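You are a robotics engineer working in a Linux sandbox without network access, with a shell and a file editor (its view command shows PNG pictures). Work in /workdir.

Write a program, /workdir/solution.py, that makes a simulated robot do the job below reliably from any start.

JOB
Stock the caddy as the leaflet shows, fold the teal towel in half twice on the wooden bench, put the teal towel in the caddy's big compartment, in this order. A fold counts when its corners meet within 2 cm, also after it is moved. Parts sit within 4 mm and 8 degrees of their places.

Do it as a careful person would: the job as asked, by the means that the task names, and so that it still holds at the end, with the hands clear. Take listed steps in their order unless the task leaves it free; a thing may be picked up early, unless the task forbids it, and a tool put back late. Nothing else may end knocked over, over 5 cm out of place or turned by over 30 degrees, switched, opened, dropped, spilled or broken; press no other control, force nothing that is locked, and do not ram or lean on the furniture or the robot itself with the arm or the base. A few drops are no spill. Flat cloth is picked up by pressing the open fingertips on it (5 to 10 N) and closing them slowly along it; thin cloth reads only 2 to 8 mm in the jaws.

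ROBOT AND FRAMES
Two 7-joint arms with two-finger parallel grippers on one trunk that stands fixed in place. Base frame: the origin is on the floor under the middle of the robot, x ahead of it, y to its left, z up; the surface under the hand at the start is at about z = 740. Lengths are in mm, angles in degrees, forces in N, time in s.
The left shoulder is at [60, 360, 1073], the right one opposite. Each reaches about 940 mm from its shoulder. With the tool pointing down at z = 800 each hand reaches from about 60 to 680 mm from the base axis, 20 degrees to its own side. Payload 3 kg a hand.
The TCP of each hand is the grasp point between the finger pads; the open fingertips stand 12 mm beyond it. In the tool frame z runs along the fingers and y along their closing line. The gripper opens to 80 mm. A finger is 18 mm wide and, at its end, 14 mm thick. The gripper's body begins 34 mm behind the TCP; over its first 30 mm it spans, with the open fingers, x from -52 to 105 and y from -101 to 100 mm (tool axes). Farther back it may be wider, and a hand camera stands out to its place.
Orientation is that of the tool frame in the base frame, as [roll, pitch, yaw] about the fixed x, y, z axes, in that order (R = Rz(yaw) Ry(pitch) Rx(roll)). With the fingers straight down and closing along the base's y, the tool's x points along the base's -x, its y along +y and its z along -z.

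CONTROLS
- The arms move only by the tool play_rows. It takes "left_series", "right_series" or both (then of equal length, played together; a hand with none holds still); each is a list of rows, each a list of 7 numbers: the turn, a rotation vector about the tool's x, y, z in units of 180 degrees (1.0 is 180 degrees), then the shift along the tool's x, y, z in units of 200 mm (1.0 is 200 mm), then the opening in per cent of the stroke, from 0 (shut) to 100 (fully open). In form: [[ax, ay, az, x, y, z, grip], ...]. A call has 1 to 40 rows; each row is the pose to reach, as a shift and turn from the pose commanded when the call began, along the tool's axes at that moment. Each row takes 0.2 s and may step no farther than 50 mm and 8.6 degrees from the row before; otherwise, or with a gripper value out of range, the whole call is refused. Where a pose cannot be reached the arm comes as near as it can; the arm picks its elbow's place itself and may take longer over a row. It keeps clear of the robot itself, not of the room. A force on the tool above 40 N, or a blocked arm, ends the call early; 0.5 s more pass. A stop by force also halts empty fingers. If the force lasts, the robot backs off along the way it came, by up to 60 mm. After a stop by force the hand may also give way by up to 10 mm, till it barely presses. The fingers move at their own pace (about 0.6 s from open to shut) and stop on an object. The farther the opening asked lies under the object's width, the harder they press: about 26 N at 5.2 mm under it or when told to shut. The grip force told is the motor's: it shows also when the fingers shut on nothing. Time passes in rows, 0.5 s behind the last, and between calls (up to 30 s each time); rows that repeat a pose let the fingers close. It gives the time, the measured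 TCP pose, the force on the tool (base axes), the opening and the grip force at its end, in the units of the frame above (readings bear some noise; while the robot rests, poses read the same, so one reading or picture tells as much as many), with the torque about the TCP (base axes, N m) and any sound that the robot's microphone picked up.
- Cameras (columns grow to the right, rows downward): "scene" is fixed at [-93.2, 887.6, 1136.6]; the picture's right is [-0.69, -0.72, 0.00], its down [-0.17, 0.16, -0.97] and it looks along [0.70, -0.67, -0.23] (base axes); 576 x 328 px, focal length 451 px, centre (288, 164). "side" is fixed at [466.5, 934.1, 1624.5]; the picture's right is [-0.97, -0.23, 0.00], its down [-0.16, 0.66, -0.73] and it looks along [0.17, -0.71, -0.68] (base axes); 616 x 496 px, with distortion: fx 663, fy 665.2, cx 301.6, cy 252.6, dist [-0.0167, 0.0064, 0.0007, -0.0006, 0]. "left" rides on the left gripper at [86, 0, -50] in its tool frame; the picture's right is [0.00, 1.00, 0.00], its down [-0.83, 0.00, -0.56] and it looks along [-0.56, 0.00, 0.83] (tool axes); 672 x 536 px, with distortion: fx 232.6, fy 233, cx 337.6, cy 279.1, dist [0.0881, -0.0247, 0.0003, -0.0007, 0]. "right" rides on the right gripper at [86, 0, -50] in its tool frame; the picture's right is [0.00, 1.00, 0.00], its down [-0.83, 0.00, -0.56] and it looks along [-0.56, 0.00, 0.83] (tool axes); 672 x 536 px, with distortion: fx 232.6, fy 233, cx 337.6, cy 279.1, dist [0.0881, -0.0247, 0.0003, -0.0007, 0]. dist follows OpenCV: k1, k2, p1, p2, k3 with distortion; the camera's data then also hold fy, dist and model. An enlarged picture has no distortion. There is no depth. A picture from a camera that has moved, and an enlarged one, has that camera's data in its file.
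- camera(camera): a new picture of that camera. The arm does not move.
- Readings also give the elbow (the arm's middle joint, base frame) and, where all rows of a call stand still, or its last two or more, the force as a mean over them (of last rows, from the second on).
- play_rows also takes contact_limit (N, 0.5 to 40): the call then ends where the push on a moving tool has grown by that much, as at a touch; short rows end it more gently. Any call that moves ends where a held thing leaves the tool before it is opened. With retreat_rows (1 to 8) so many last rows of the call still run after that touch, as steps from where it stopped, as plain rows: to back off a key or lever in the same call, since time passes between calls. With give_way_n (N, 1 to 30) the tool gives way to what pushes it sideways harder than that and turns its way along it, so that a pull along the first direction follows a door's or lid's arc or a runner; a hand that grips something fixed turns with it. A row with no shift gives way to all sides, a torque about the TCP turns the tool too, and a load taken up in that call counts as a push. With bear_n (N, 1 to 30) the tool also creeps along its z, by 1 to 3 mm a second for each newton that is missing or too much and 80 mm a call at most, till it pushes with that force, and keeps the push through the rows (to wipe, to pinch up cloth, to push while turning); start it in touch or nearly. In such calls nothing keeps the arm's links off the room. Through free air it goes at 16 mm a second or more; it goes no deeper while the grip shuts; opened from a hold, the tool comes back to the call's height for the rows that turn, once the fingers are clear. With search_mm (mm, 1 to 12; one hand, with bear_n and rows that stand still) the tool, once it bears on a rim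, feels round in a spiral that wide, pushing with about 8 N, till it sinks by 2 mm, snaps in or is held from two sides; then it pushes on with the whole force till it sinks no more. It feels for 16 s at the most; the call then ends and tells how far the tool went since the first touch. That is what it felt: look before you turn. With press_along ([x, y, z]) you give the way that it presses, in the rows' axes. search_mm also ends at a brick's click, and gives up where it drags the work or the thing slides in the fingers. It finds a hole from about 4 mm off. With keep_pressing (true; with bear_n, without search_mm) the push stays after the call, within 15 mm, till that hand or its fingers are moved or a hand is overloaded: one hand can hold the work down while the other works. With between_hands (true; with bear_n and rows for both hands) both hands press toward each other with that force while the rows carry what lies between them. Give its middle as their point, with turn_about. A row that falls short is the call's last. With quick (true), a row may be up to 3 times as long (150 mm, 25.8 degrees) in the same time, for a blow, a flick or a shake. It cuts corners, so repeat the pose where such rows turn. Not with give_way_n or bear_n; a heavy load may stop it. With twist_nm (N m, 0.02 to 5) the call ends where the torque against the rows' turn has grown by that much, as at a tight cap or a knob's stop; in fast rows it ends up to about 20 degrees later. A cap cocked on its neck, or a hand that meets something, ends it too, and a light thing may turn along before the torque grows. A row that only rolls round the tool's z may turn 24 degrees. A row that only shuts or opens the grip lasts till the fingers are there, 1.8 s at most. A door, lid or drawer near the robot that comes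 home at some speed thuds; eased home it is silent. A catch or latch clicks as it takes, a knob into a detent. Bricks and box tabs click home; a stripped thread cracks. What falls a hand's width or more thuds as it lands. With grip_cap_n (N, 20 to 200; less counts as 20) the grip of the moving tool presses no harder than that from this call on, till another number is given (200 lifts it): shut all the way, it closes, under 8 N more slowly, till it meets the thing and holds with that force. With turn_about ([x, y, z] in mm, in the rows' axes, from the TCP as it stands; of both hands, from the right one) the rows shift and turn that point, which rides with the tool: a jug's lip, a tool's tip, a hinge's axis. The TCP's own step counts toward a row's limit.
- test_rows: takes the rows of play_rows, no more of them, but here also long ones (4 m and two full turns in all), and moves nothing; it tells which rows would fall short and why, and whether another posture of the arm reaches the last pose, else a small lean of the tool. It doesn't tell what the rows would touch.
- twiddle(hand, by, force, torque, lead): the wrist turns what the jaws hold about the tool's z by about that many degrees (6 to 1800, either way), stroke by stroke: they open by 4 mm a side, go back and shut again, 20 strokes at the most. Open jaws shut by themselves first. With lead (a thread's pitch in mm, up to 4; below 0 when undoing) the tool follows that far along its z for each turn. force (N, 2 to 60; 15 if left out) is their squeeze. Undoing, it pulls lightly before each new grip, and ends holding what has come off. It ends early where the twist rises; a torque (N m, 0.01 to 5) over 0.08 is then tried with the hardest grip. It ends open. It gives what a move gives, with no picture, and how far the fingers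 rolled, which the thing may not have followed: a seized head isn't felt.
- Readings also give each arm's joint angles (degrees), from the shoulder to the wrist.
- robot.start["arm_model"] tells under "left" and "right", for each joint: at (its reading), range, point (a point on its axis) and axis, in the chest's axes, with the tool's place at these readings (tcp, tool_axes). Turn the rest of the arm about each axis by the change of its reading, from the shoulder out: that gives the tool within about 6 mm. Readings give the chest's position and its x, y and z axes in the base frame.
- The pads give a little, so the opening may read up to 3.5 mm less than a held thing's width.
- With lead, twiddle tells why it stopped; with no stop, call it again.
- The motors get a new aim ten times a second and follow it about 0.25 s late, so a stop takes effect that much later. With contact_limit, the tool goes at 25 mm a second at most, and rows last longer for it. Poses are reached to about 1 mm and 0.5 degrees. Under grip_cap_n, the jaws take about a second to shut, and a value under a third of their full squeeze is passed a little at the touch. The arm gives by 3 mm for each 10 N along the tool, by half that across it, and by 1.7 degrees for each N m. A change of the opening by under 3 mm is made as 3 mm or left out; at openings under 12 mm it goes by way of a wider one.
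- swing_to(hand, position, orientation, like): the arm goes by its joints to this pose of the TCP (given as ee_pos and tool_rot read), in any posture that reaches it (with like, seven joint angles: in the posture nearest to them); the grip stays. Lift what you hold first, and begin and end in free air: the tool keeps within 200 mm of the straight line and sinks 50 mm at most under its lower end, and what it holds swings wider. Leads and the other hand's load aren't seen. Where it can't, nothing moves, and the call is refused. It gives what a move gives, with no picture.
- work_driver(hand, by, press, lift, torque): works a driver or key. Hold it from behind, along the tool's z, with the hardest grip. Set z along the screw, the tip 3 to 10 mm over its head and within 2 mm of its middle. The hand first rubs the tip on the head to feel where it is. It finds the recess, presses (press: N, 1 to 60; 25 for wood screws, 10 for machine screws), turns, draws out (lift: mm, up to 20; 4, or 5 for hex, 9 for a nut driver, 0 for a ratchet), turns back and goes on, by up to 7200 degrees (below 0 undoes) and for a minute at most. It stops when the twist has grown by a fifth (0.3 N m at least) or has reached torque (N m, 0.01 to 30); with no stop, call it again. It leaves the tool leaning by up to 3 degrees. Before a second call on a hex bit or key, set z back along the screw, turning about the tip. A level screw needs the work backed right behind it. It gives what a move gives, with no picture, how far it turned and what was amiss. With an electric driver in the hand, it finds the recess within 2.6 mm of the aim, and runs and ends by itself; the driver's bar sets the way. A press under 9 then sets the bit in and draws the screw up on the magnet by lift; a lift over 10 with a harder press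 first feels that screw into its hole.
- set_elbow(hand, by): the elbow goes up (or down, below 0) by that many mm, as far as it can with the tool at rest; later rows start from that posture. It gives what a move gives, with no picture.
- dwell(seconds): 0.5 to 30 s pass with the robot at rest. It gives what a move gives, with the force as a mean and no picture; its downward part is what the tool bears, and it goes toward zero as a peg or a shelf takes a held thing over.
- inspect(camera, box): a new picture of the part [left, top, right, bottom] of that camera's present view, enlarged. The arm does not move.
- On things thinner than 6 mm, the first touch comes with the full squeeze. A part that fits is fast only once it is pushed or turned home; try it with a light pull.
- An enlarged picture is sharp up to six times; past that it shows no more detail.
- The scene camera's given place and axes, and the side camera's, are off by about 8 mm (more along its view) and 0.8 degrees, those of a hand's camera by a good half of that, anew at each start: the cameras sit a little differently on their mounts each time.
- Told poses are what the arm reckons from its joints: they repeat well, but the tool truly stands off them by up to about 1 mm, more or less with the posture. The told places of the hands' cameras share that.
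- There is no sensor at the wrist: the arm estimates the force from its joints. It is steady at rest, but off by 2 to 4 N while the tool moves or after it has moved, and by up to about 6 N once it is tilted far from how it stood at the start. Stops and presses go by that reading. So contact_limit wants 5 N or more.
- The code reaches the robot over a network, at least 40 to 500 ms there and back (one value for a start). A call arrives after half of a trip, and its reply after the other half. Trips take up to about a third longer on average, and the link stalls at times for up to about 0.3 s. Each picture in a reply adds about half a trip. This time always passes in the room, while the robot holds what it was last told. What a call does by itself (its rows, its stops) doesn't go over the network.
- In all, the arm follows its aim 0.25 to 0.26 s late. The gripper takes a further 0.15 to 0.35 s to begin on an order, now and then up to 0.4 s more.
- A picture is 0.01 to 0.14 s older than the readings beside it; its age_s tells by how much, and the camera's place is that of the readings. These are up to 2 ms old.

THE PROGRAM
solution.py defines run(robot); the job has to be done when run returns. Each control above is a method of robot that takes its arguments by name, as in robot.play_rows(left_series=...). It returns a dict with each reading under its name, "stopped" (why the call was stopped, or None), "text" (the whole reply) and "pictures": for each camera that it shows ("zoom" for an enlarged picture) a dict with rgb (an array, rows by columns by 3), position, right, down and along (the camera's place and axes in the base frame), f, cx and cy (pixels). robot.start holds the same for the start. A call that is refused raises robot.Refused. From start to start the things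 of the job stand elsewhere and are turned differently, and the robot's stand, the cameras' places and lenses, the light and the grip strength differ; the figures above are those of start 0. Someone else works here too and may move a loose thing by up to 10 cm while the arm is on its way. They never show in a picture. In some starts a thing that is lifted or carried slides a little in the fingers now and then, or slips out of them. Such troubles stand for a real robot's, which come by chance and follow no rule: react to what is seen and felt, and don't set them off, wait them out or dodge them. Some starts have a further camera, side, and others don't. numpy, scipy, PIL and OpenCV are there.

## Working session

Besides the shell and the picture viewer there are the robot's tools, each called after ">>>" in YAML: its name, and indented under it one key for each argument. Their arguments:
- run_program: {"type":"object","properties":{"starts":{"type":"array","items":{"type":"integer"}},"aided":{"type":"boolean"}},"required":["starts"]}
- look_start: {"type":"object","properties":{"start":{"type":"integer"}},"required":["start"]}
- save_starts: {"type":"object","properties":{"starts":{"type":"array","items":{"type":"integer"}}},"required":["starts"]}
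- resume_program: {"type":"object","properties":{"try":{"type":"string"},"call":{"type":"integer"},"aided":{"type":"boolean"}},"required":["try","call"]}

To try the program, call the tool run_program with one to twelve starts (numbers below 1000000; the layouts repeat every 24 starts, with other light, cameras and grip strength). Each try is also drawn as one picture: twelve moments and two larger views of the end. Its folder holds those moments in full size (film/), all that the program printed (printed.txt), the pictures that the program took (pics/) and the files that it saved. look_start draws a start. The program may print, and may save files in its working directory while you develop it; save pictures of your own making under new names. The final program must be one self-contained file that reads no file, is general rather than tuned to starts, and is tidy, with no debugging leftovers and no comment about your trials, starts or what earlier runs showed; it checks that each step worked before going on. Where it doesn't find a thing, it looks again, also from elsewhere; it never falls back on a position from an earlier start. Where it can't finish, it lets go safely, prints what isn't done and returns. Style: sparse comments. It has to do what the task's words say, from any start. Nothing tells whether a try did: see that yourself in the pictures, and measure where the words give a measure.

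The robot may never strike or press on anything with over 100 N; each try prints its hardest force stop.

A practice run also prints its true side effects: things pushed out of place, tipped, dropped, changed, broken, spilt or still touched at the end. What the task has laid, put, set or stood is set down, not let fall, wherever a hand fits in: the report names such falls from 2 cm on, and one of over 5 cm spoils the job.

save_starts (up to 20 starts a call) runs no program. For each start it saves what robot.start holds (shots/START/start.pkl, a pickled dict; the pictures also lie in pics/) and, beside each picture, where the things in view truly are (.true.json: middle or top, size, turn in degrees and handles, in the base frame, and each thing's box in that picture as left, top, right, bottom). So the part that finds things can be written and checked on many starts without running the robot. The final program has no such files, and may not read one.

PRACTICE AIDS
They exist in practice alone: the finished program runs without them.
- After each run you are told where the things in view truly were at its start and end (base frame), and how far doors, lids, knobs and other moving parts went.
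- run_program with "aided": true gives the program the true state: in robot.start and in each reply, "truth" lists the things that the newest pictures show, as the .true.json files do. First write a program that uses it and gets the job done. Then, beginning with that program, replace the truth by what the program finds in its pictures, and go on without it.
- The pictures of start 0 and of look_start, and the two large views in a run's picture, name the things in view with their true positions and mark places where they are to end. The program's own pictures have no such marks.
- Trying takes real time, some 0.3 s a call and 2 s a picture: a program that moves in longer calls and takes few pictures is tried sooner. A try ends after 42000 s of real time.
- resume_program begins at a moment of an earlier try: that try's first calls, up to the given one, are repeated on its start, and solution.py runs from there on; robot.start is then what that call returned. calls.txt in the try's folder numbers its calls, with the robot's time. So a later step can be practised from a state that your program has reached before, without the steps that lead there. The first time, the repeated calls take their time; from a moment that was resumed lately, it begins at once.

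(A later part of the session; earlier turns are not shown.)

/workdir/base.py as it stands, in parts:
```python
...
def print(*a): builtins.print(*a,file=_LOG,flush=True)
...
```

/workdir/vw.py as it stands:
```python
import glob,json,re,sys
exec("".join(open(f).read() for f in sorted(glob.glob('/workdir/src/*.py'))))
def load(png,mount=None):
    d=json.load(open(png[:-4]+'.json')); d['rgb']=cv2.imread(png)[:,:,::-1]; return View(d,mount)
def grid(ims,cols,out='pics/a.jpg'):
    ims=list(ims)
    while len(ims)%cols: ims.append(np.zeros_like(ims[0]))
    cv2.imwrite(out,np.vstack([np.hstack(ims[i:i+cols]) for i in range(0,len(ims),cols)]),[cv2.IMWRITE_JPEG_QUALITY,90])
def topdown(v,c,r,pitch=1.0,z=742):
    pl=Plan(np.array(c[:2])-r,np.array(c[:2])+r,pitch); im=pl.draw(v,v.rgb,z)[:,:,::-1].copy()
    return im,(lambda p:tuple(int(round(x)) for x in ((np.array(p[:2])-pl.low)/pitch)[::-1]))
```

>>> run_program:
  starts: [0,9,15,20]
  aided: true

```text
start 0: the program ran to its end; ended at 24 s after 22 calls; force stops 0; side effects: none; picture: runs/038_start0/film.png
truly, at the start (base frame, mm): grey caddy middle [726.0, 94.0, 762.0], turned -110.0 degrees; green brush middle [652.0, 425.0, 758.0], turned -90.0 degrees; red brush middle [652.0, 385.0, 758.0], turned -90.0 degrees; yellow brush middle [652.0, 345.0, 758.0], turned -90.0 degrees; orange bottle middle [858.0, 419.0, 805.0], turned -90.0 degrees; blue bottle middle [858.0, 351.0, 805.0], turned -90.0 degrees; purple jar middle [784.0, 349.0, 768.0], turned -90.0 degrees; pink jar middle [784.0, 421.0, 768.0], turned -90.0 degrees; teal towel middle [691.0, -304.0, 759.0], its own corners [[695.0, -267.0, 742.0], [781.0, -342.0, 741.0], [719.0, -344.0, 783.0], [552.0, -250.0,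 741.0]], 34% lying open; wooden bench top [930.0, 150.0, 740.0], turned -90.0 degrees; caddy's big compartment top [712.0, 136.0, 744.0], turned -110.0 degrees
truly, at the end (base frame, mm): grey caddy middle [726.0, 94.0, 762.0], turned -110.0 degrees; green brush middle [652.0, 425.0, 758.0], turned -90.0 degrees; red brush middle [652.0, 385.0, 758.0], turned -90.0 degrees; yellow brush middle [652.0, 345.0, 758.0], turned -90.0 degrees; orange bottle middle [858.0, 419.0, 805.0], turned -90.0 degrees; blue bottle middle [858.0, 351.0, 805.0], turned -90.0 degrees; purple jar middle [784.0, 349.0, 768.0], turned -90.0 degrees; pink jar middle [784.0, 421.0, 768.0], turned -90.0 degrees; teal towel middle [691.0, -304.0, 759.0], its own corners [[695.0, -267.0, 742.0], [781.0, -342.0, 741.0], [719.0, -344.0, 783.0], [552.0, -250.0, 741.0]], 34% lying open; wooden bench top [930.0, 150.0, 740.0], turned -90.0 degrees; caddy's big compartment top [712.0, 136.0, 744.0], turned -110.0 degrees; white drying tray middle [730.0, 385.0, 749.0], turned -90.0 degrees

start 9: the program ran to its end; ended at 27 s after 22 calls; force stops 0; side effects: none; picture: runs/038_start9/film.png
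truly, at the start (base frame, mm): grey caddy middle [795.0, 101.0, 762.0], turned -110.0 degrees; green brush middle [702.0, 425.0, 758.0], turned -90.0 degrees; red brush middle [702.0, 385.0, 758.0], turned -90.0 degrees; yellow brush middle [702.0, 345.0, 758.0], turned -90.0 degrees; orange bottle middle [916.0, 526.0, 801.0], turned 66.0 degrees; blue bottle middle [908.0, 351.0, 805.0], turned -90.0 degrees; purple jar middle [834.0, 349.0, 768.0], turned -90.0 degrees; pink jar middle [834.0, 421.0, 768.0], turned -90.0 degrees; teal towel middle [753.0, -281.0, 761.0], its own corners [[775.0, -280.0, 741.0], [816.0, -344.0, 756.0], [765.0, -334.0, 781.0], [689.0, -170.0, 741.0]], 28% lying open; wooden bench top [980.0, 150.0, 740.0], turned -90.0 degrees; caddy's big compartment top [780.0, 144.0, 744.0], turned -110.0 degrees; white drying tray middle [780.0, 385.0, 749.0], turned -90.0 degrees
truly, at the end (base frame, mm): grey caddy middle [795.0, 101.0, 762.0], turned -110.0 degrees; green brush middle [702.0, 425.0, 758.0], turned -90.0 degrees; red brush middle [702.0, 385.0, 758.0], turned -90.0 degrees; yellow brush middle [702.0, 345.0, 758.0], turned -90.0 degrees; orange bottle middle [916.0, 526.0, 801.0], turned 66.0 degrees; blue bottle middle [908.0, 351.0, 805.0], turned -90.0 degrees; purple jar middle [834.0, 349.0, 768.0], turned -90.0 degrees; pink jar middle [834.0, 421.0, 768.0], turned -90.0 degrees; teal towel middle [753.0, -281.0, 761.0], its own corners [[775.0, -280.0, 741.0], [816.0, -344.0, 756.0], [765.0, -334.0, 781.0], [689.0, -170.0, 741.0]], 28% lying open; wooden bench top [980.0, 150.0, 740.0], turned -90.0 degrees; caddy's big compartment top [780.0, 144.0, 744.0], turned -110.0 degrees; white drying tray middle [780.0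, 385.0, 749.0], turned -90.0 degrees

start 15: the program ran to its end; ended at 31 s after 22 calls; force stops 0; side effects: none; picture: runs/038_start15/film.png
truly, at the start (base frame, mm): grey caddy middle [738.0, -65.0, 762.0], turned 142.0 degrees; green brush middle [652.0, 275.0, 758.0], turned -90.0 degrees; red brush middle [652.0, 235.0, 758.0], turned -90.0 degrees; yellow brush middle [652.0, 195.0, 758.0], turned -90.0 degrees; orange bottle middle [932.0, 357.0, 801.0], turned -46.0 degrees; blue bottle middle [858.0, 201.0, 805.0], turned -90.0 degrees; purple jar middle [784.0, 199.0, 768.0], turned -90.0 degrees; pink jar middle [784.0, 271.0, 768.0], turned -90.0 degrees; teal towel middle [680.0, -484.0, 761.0], its own corners [[697.0, -478.0, 742.0], [758.0, -555.0, 741.0], [713.0, -519.0, 796.0], [566.0, -396.0, 741.0]], 30% lying open; wooden bench top [930.0, 0.0, 740.0], turned -90.0 degrees; caddy's big compartment top [782.0, -65.0, 744.0], turned 142.0 degrees
truly, at the end (base frame, mm): grey caddy middle [738.0, -65.0, 762.0], turned 142.0 degrees; green brush middle [652.0, 275.0, 758.0], turned -90.0 degrees; red brush middle [652.0, 235.0, 758.0], turned -90.0 degrees; yellow brush middle [652.0, 195.0, 758.0], turned -90.0 degrees; orange bottle middle [932.0, 357.0, 801.0], turned -46.0 degrees; blue bottle middle [858.0, 201.0, 805.0], turned -90.0 degrees; purple jar middle [784.0, 199.0, 768.0], turned -90.0 degrees; pink jar middle [784.0, 271.0, 768.0], turned -90.0 degrees; teal towel middle [680.0, -484.0, 761.0], its own corners [[697.0, -478.0, 742.0], [758.0, -555.0, 741.0], [713.0, -519.0, 796.0], [566.0, -396.0, 741.0]], 30% lying open; wooden bench top [930.0, 0.0, 740.0], turned -90.0 degrees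; caddy's big compartment top [782.0, -65.0, 744.0], turned 142.0 degrees; white drying tray middle [730.0, 235.0, 749.0], turned -90.0 degrees; caddy leaflet middle [1070.0, 0.0, 873.0], turned -94.0 degrees

start 20: the program ran to its end; ended at 24 s after 22 calls; force stops 0; side effects: none; picture: runs/038_start20/film.png
truly, at the start (base frame, mm): grey caddy middle [748.0, 154.0, 762.0], turned -124.0 degrees; green brush middle [652.0, 475.0, 758.0], turned -90.0 degrees; red brush middle [652.0, 435.0, 758.0], turned -90.0 degrees; yellow brush middle [652.0, 395.0, 758.0], turned -90.0 degrees; orange bottle middle [855.0, 454.0, 805.0], turned -99.0 degrees; blue bottle middle [858.0, 401.0, 805.0], turned -90.0 degrees; purple jar middle [784.0, 399.0, 768.0], turned -90.0 degrees; pink jar middle [784.0, 471.0, 768.0], turned -90.0 degrees; teal towel middle [675.0, -213.0, 759.0], its own corners [[693.0, -212.0, 741.0], [728.0, -285.0, 741.0], [656.0, -280.0, 775.0], [610.0, -79.0, 741.0]], 32% lying open; wooden bench top [930.0, 200.0, 740.0], turned -90.0 degrees; caddy's big compartment top [744.0, 199.0, 744.0], turned -124.0 degrees
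truly, at the end (base frame, mm): grey caddy middle [748.0, 154.0, 762.0], turned -124.0 degrees; green brush middle [652.0, 475.0, 758.0], turned -90.0 degrees; red brush middle [652.0, 435.0, 758.0], turned -90.0 degrees; yellow brush middle [652.0, 395.0, 758.0], turned -90.0 degrees; orange bottle middle [855.0, 454.0, 805.0], turned -99.0 degrees; blue bottle middle [858.0, 401.0, 805.0], turned -90.0 degrees; purple jar middle [784.0, 399.0, 768.0], turned -90.0 degrees; pink jar middle [784.0, 471.0, 768.0], turned -90.0 degrees; teal towel middle [675.0, -213.0, 759.0], its own corners [[693.0, -212.0, 741.0], [728.0, -285.0, 741.0], [656.0, -280.0, 775.0], [610.0, -79.0, 741.0]], 32% lying open; wooden bench top [930.0, 200.0, 740.0], turned -90.0 degrees; caddy's big compartment top [744.0, 199.0, 744.0], turned -124.0 degrees; white drying tray middle [730.0, 435.0, 749.0], turned -90.0 degrees; caddy leaflet middle [1063.0, 181.0, 873.0], turned -90.0 degrees
```

```bash
cd /workdir && grep -v TRUTH runs/038_start0/log.txt; grep -h -E "short|stop" runs/038_*/log.txt; ls runs/038_start0/pics | grep png | tr '\n' ' '; python3 - <<'E'
exec(open('vw.py').read())
fs=[f for f in sorted(glob.glob('runs/038_start9/pics/*.png')) if '/000' not in f]
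print([cv2.imread(f).shape for f in fs][-3:])
grid([cv2.resize(cv2.imread(f),(420,335),interpolation=cv2.INTER_AREA) for f in fs[:12]],4)
E
```

```text
  1   4.2 [719,241,1030] [700,-316,1029]
  4   7.5 [707,393,1038] [686,-477,1040]
  7   9.7 [506,318,1042] [485,-397,1042]
 10  12.7 [607,127,1042] [587,-206,1040]
 13  15.7 [770,221,1013] [749,-301,1014]
 17  26.4 short left [700,-55,974] [696,-48,977] [21,69,44,27,-35,101,24]
000_left.png 000_right.png 000_scene.png 000_side.png 002_left.png 003_right.png 006_left.png 007_right.png 009_left.png 010_right.png 013_left.png 014_right.png 016_left.png 017_right.png 021_left.png 022_zoom.png 024_left.png 025_zoom.png [(538, 672, 3), (536, 672, 3), (538, 672, 3)]
```

View /workdir/pics/a.jpg

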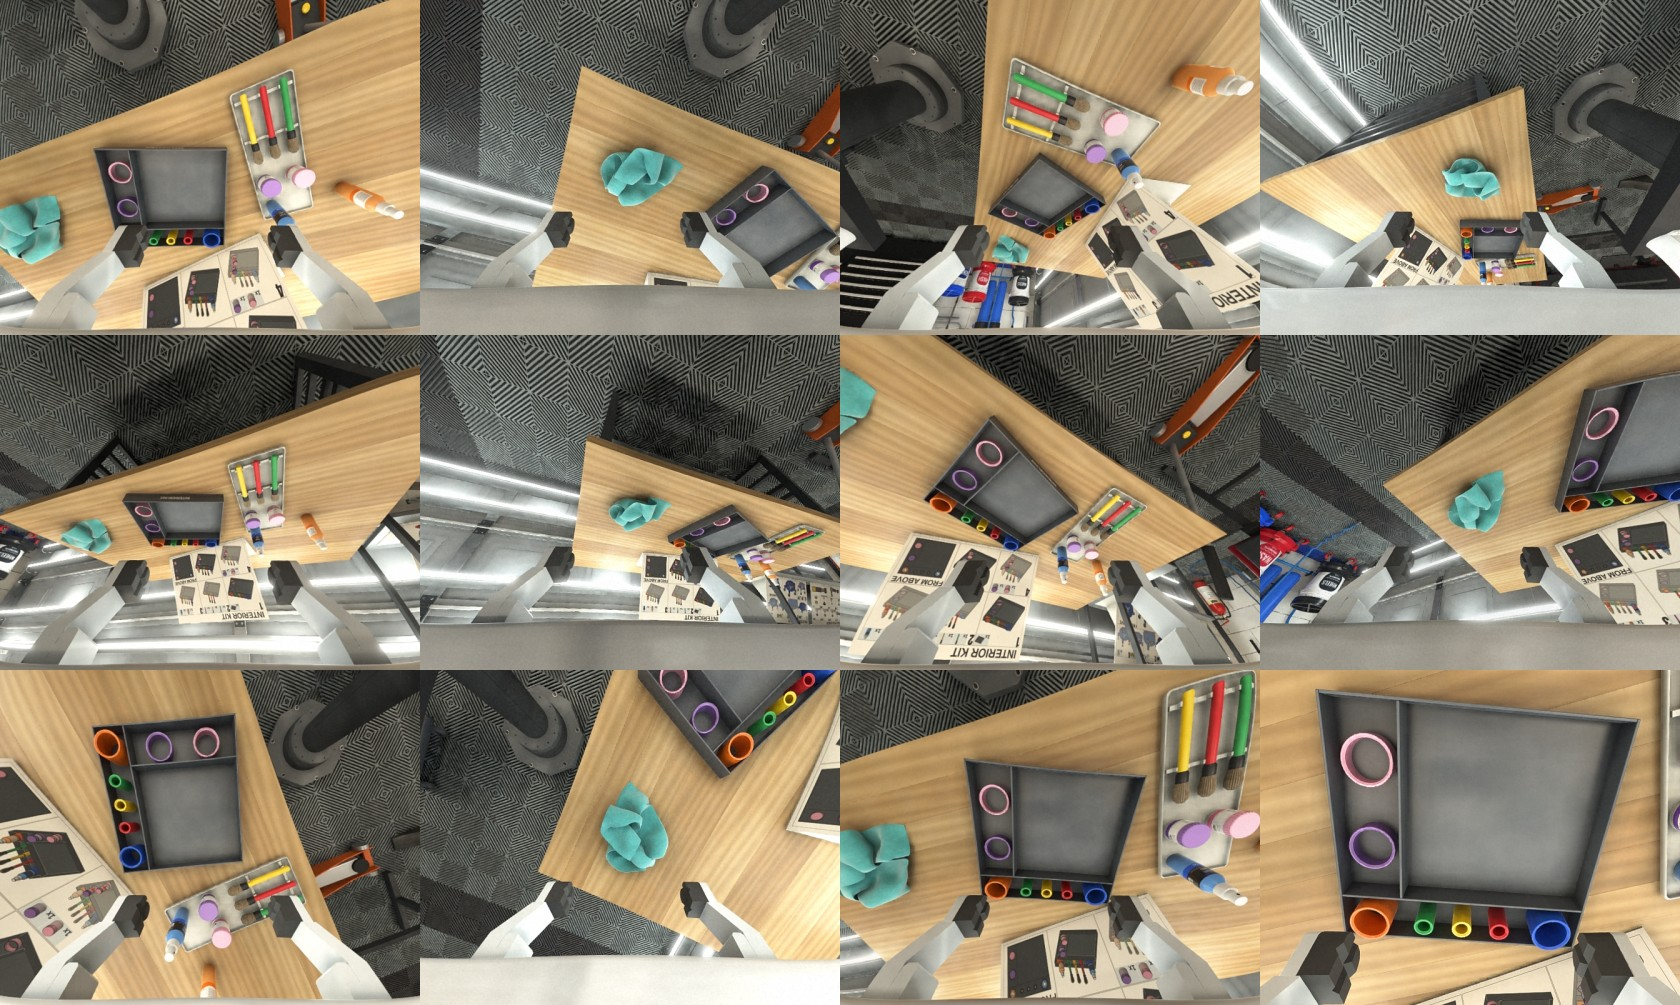

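```bash
cd /workdir && ls && cat src/a_core.py src/b_hands.py src/c_outline.py
```

```text
__pycache__
base.py
build.sh
dev.py
ik.py
last.sh
lib4.py
lq1.py
lq2.py
lq3.py
lq4.py
lq5.py
lq6.py
lq7.py
mk.sh
mont.py
p1.py
p2.py
p3.py
p4.py
p5.py
pics
q.py
q1.py
q10.py
q11.py
q12.py
q13.py
q2.py
q3.py
q4.py
q5.py
q6.py
q7.py
q8.py
q9.py
q_flat.py
runs
setway.py
shots
show.sh
sim
solution.py
src
start0
sv.py
t_a.py
t_b.py
t_ik.py
t_ik2.py
t_ik3.py
t_lay.py
t_out.py
tl.py
tl2.py
vw.py
"""Stock the caddy as its leaflet shows, fold the teal towel twice and put it into the caddy."""
import cv2
import numpy as np
from scipy import ndimage
from scipy.optimize import least_squares
from scipy.spatial.transform import Rotation

LEFT, RIGHT = "left", "right"
SHOULDER = {LEFT: np.array([60.0, 360.0, 1073.0]), RIGHT: np.array([60.0, -360.0, 1073.0])}
BENCH_Z = 740.0
OPEN = 80.0
UP = np.array([0.0, 0.0, 1.0])
CAMERA_AT = np.array([86.0, 0.0, -50.0])


class Failed(Exception):
    pass


def note(*words):
    pass


# ---------------------------------------------------------------- geometry

def unit(v):
    v = np.asarray(v, float)
    return v / max(np.linalg.norm(v), 1e-9)


def dist(a, b):
    return float(np.linalg.norm(np.asarray(a, float) - b))


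def at(xy, z):
    return np.array([xy[0], xy[1], z], float)


def heading(v):
    return float(np.degrees(np.arctan2(v[1], v[0])))


def toward(angle):
    return np.array([np.cos(np.radians(angle)), np.sin(np.radians(angle))])


def leftward(v):
    return np.array([-v[1], v[0]])


def wrap(angle):
    return (angle + 180.0) % 360.0 - 180.0


def about(axis, angle):
    return Rotation.from_euler(axis, angle, degrees=True).as_matrix()


def turn_between(a, b):
    return float(np.degrees(Rotation.from_matrix(a.T @ b).magnitude()))


def tool(yaw, tilt=0.0):
    """Fingers down, camera on the side away from `yaw`; a tilt swings the fingers toward `yaw`."""
    return about("z", yaw) @ about("y", -tilt) @ np.diag([-1.0, 1.0, -1.0])


# ---------------------------------------------------------------- pictures

class View:
    """A picture with its camera. `mount` corrects the camera's place and turn, in its own axes."""

    def __init__(self, picture, mount=None):
        self.rgb = np.ascontiguousarray(picture["rgb"][:, :, :3])
        self.told_at = np.array(picture["position"], float)
        axes = np.array([picture["right"], picture["down"], picture["along"]], float).T
        self.told_axes = Rotation.from_matrix(axes).as_matrix()
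        self.f = np.array([picture["f"], picture.get("fy", picture["f"])], float)
        self.c = np.array([picture["cx"], picture["cy"]], float) - 0.5
        self.lens = np.array(picture.get("dist", np.zeros(5)), float)
        self.remount(np.zeros(6) if mount is None else mount)

    def remount(self, mount):
        self.eye = self.told_at + self.told_axes @ mount[:3]
        self.axes = self.told_axes @ Rotation.from_rotvec(mount[3:], degrees=True).as_matrix()

    def project(self, points):
        q = (np.asarray(points, float) - self.eye) @ self.axes
        depth = np.maximum(q[..., 2], 1e-3)
        x, y = q[..., 0] / depth, q[..., 1] / depth
        r2 = np.minimum(x * x + y * y, 4.0)
        k1, k2, p1, p2, k3 = self.lens
        gain = 1 + r2 * (k1 + r2 * (k2 + r2 * k3))
        u = x * gain + 2 * p1 * x * y + p2 * (r2 + 2 * x * x)
        v = y * gain + p1 * (r2 + 2 * y * y) + 2 * p2 * x * y
        return np.stack([u, v], -1) * self.f + self.c

    def rays(self, pixels):
        pixels = np.asarray(pixels, float)
        k = np.array([[self.f[0], 0, self.c[0]], [0, self.f[1], self.c[1]], [0, 0, 1]])
        xy = cv2.undistortPoints(pixels.reshape(-1, 1, 2), k, self.lens).reshape(-1, 2)
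        d = np.column_stack([xy, np.ones(len(xy))]) @ self.axes.T
        return (d / np.linalg.norm(d, axis=1, keepdims=True)).reshape(pixels.shape[:-1] + (3,))

    def on_level(self, pixels, z):
        d = self.rays(pixels)
        return self.eye + d * ((z - self.eye[2]) / np.minimum(d[..., 2], -1e-3))[..., None]

    def sample(self, image, points):
        uv = self.project(points).astype(np.float32)
        return cv2.remap(image, uv[..., 0], uv[..., 1], cv2.INTER_LINEAR, borderValue=0)


class Plan:
    """A grid on the bench: rows run along x, columns along y."""

    def __init__(self, low, high, pitch=1.0):
        self.low, self.pitch = np.array(low, float), pitch
        self.xy = np.stack(np.meshgrid(np.arange(low[0], high[0], pitch), np.arange(low[1], high[1], pitch),
                                       indexing="ij"), -1)

    def draw(self, view, image, z):
        return view.sample(image, np.dstack([self.xy, np.full(self.xy.shape[:2], z)]))

    def outline(self, mask):
        contours, _ = cv2.findContours(mask.astype(np.uint8), cv2.RETR_EXTERNAL, cv2.CHAIN_APPROX_NONE)
        if not contours:
            return None
        line = max(contours, key=cv2.contourArea)[:, 0, ::-1] * self.pitch + self.low
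        return line if cv2.contourArea(line.astype(np.float32), True) > 0 else line[::-1]


def tealness(rgb):
    """Above 0.5 where the picture shows the towel."""
    r, g, b = cv2.split(cv2.GaussianBlur(rgb.astype(np.float32), (0, 0), 0.7))
    green = (g - r) / (g + r + 12)
    blue = (b - g) / (b + g + 12)
    return np.clip(np.minimum(green / 0.24, np.minimum((0.17 - blue) / 0.12, (blue + 0.26) / 0.16)), 0, 1)


# ---------------------------------------------------------------- moving

class To:
    """A waypoint; what is left out stays as it was. The grip is the opening in mm."""

    def __init__(self, p=None, R=None, grip=None):
        self.p, self.R, self.grip = None if p is None else np.array(p, float), R, grip

    def after(self, last):
        return To(*(old if new is None else new for new, old in
                    ((self.p, last.p), (self.R, last.R), (self.grip, last.grip))))


def between(a, b, share):
    turn = Rotation.from_matrix(a.R.T @ b.R).as_rotvec() * share
    return To(a.p + (b.p - a.p) * share, a.R @ Rotation.from_rotvec(turn).as_matrix(), b.grip)


def wrist(hand, p, R):
    """Where the wrist stands when it is as near to the shoulder as this pose allows."""
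    axis = R[:, 2]
    flange = p - 207 * axis
    back = SHOULDER[hand] - flange
    return flange + 88 * unit(back - axis * (back @ axis))


def slack(hand, p, R):
    """How much farther the arm could stretch."""
    return 712 - dist(wrist(hand, np.asarray(p, float), R), SHOULDER[hand])


def leaning(hand, p, R, most=30):
    """R, leant away from the shoulder as far as it takes to reach p."""
    out = heading(p[:2] - SHOULDER[hand][:2])
    for lean in range(0, most + 1, 3):
        leant = about("z", out) @ about("y", -lean) @ about("z", -out) @ R
        if slack(hand, p, leant) > 8:
            break
    return leant


class Hands:
    def __init__(self, robot):
        self.robot = robot
        self.read = robot.start if "t" in robot.start else robot.dwell(seconds=0.5)
        self.grip = {h: min(self.width(h), OPEN) if self.width(h) > 12 else 0.0 for h in SHOULDER}
        self.sunk = {h: np.zeros(3) for h in SHOULDER}
        self.mount = {h: np.zeros(6) for h in SHOULDER}

    def p(self, hand):
        return np.array(self.read[hand + "_ee_pos"], float)

    def R(self, hand):
        return about("xyz", self.read[hand + "_tool_rot"])

    def width(self, hand):
        return float(self.read[hand + "_width"])

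    def now(self, hand):
        return To(self.p(hand) + self.sunk[hand], self.R(hand), self.grip[hand])

    def look(self, hand):
        return View(self.robot.camera(camera=hand)["pictures"][hand], self.mount[hand])

    def steps(self, paths, step, turn):
        last = {h: self.now(h) for h in paths}
        steps = {h: [] for h in paths}
        for k in range(max(map(len, paths.values()))):
            aim = {h: (path[k] if k < len(path) else To()).after(last[h]) for h, path in paths.items()}
            n = max(max(dist(aim[h].p, last[h].p) / step, turn_between(aim[h].R, last[h].R) / turn) for h in paths)
            n = max(int(np.ceil(n)), 1)
            for h in paths:
                steps[h] += [between(last[h], aim[h], i / n) for i in range(1, n + 1)]
            last = aim
        return steps

    def rows(self, hand, steps):
        now = self.now(hand)
        return [[float(v) for v in (*Rotation.from_matrix(now.R.T @ s.R).as_rotvec() / np.pi,
                                    *now.R.T @ (s.p - now.p) / 200, s.grip * 100 / OPEN)] for s in steps]

    def move(self, paths, step=42.0, turn=7.5, **options):
        """Plays the hands' waypoints side by side; returns why the move was stopped, or None."""
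        steps = self.steps(paths, step, turn)
        total = len(next(iter(steps.values())))
        for first in range(0, total, 38):
            part = {h: s[first:first + 38] for h, s in steps.items()}
            series = {h + "_series": self.rows(h, s) for h, s in part.items()}
            self.read = self.robot.play_rows(**series, **options)
            for h, s in part.items():
                self.grip[h] = s[-1].grip
                way = self.R(h) @ options.get("press_along", UP)
                self.sunk[h] = way * 0.33 * options.get("bear_n", 0)
            if self.read["stopped"]:
                note("stopped", self.read["stopped"])
                return self.read["stopped"]
        for h, s in steps.items():
            if not options and dist(self.p(h), s[-1].p) > 8:
                note("short", h, s[-1].p, self.p(h), self.read[h + "_joint angles"])
                return "out of reach"
        return None

    def go(self, hand, *path, **options):
        return self.move({hand: list(path)}, **options)

    def rise(self, hand, z, **options):
        if self.p(hand)[2] < z:
            return self.go(hand, To(at(self.p(hand), z)), **options)

    def set_grip(self, hand, grip):
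        self.go(hand, *[To(grip=grip)] * 3)
        return self.width(hand)

    def pinch(self, hand, xy, R, opening=70.0, level=BENCH_Z):
        """Presses the open fingertips on cloth and closes them slowly; returns the width held."""
        self.go(hand, To(at(xy, level + 60), R, opening))
        self.go(hand, To(at(xy, level + 17)), step=22)
        closing = [To(grip=g) for g in [opening, *np.linspace(opening, 0, 9)]]
        self.go(hand, *closing, bear_n=7, press_along=[float(v) for v in -R[2]])
        note("pinch", hand, xy, self.p(hand)[2], self.width(hand))
        return self.width(hand)


# ---------------------------------------------------------------- the towel's outline

def resample(line, step=2.0):
    closed = np.vstack([line, line[:1]])
    closed = ndimage.gaussian_filter1d(closed[:-1].astype(float), 1.5, axis=0, mode="wrap")
    closed = np.vstack([closed, closed[:1]])
    s = np.r_[0, np.cumsum(np.linalg.norm(np.diff(closed, axis=0), axis=1))]
    t = np.arange(0, s[-1], step)
    return np.column_stack([np.interp(t, s, closed[:, 0]), np.interp(t, s, closed[:, 1])])


def fit_line(points):
    middle = points.mean(0)
    way = np.linalg.svd(points - middle, full_matrices=False)[2][0]
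    way = way if way @ (points[-1] - points[0]) > 0 else -way
    return middle, way, float(np.abs((points - middle) @ leftward(way)).max())


def crossing(p, u, q, v):
    return p + u * ((q - p) @ leftward(v)) / (u @ leftward(v))


class Outline:
    """The towel's outline on the bench, counterclockwise, a point every 2 mm."""

    def __init__(self, line):
        self.points = resample(line)
        self.area = float(cv2.contourArea(self.points.astype(np.float32)))
        m = cv2.moments(self.points.astype(np.float32))
        self.middle = np.array([m["m10"], m["m01"]]) / max(m["m00"], 1e-6)

    def run(self, index, start, end):
        """The points from `start` to `end` mm along the outline, counted from a point."""
        steps = np.arange(start // 2, end // 2, 1 if end > start else -1).astype(int)
        return self.points[(index + steps) % len(self.points)]

    def depth(self, p):
        return cv2.pointPolygonTest(self.points.astype(np.float32), (float(p[0]), float(p[1])), True)

    def straight(self, index, side):
        """How far an edge runs on from a corner without a kink."""
        length = 40
        while length < 320:
            if fit_line(self.run(index, side * 6, side * (length + 10)))[2] > 3 + 0.035 * length:
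                break
            if fit_line(self.run(index, side * (length - 30), side * (length + 10)))[2] > 3.5:
                break
            length += 6
        return length

    def corners(self):
        """Sharp corners between straight edges, the likeliest true corner first."""
        p = self.points
        ahead, behind = np.roll(p, -9, 0) - p, p - np.roll(p, 9, 0)
        bend = np.degrees(np.arctan2(behind[:, 0] * ahead[:, 1] - behind[:, 1] * ahead[:, 0], (ahead * behind).sum(1)))
        found = []
        for i in np.flatnonzero((bend > 50) & (bend == ndimage.maximum_filter1d(bend, 17, mode="wrap"))):
            (pa, ua, ra), (pb, ub, rb) = fit_line(self.run(i, 6, 36)), fit_line(self.run(i, -6, -36))
            angle = np.degrees(np.arccos(np.clip(ua @ ub, -1, 1)))
            if not 35 < angle < 135:
                continue
            tip = crossing(pa, ua, pb, ub)
            edges = {side: self.straight(i, side) for side in (1, -1)}
            doubt = abs(angle - 85) / 15 + dist(tip, p[i]) / 3 + (ra + rb) / 2
            score = (min(max(edges.values()), 120) + min(min(edges.values()), 120)) / 50 - doubt
            found.append(dict(index=i, tip=tip, inward=unit(ua + ub), angle=angle, edges=edges, score=score))
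        return sorted(found, key=lambda c: -c["score"])

    def edge_at(self, index, along):
        """The edge's point `along` mm from a point, and the way into the cloth there."""
        middle, way, _ = fit_line(self.run(index, along - 34, along + 34))
        return middle, leftward(way)


def towel_outline(view, plan):
    mask = plan.draw(view, tealness(view.rgb), BENCH_Z + 2) > 0.4
    line = plan.outline(cv2.morphologyEx(mask.astype(np.uint8), cv2.MORPH_OPEN, np.ones((3, 3), np.uint8)))
    if line is None or cv2.contourArea(line.astype(np.float32)) < 4000:
        return None
    return Outline(line)
```

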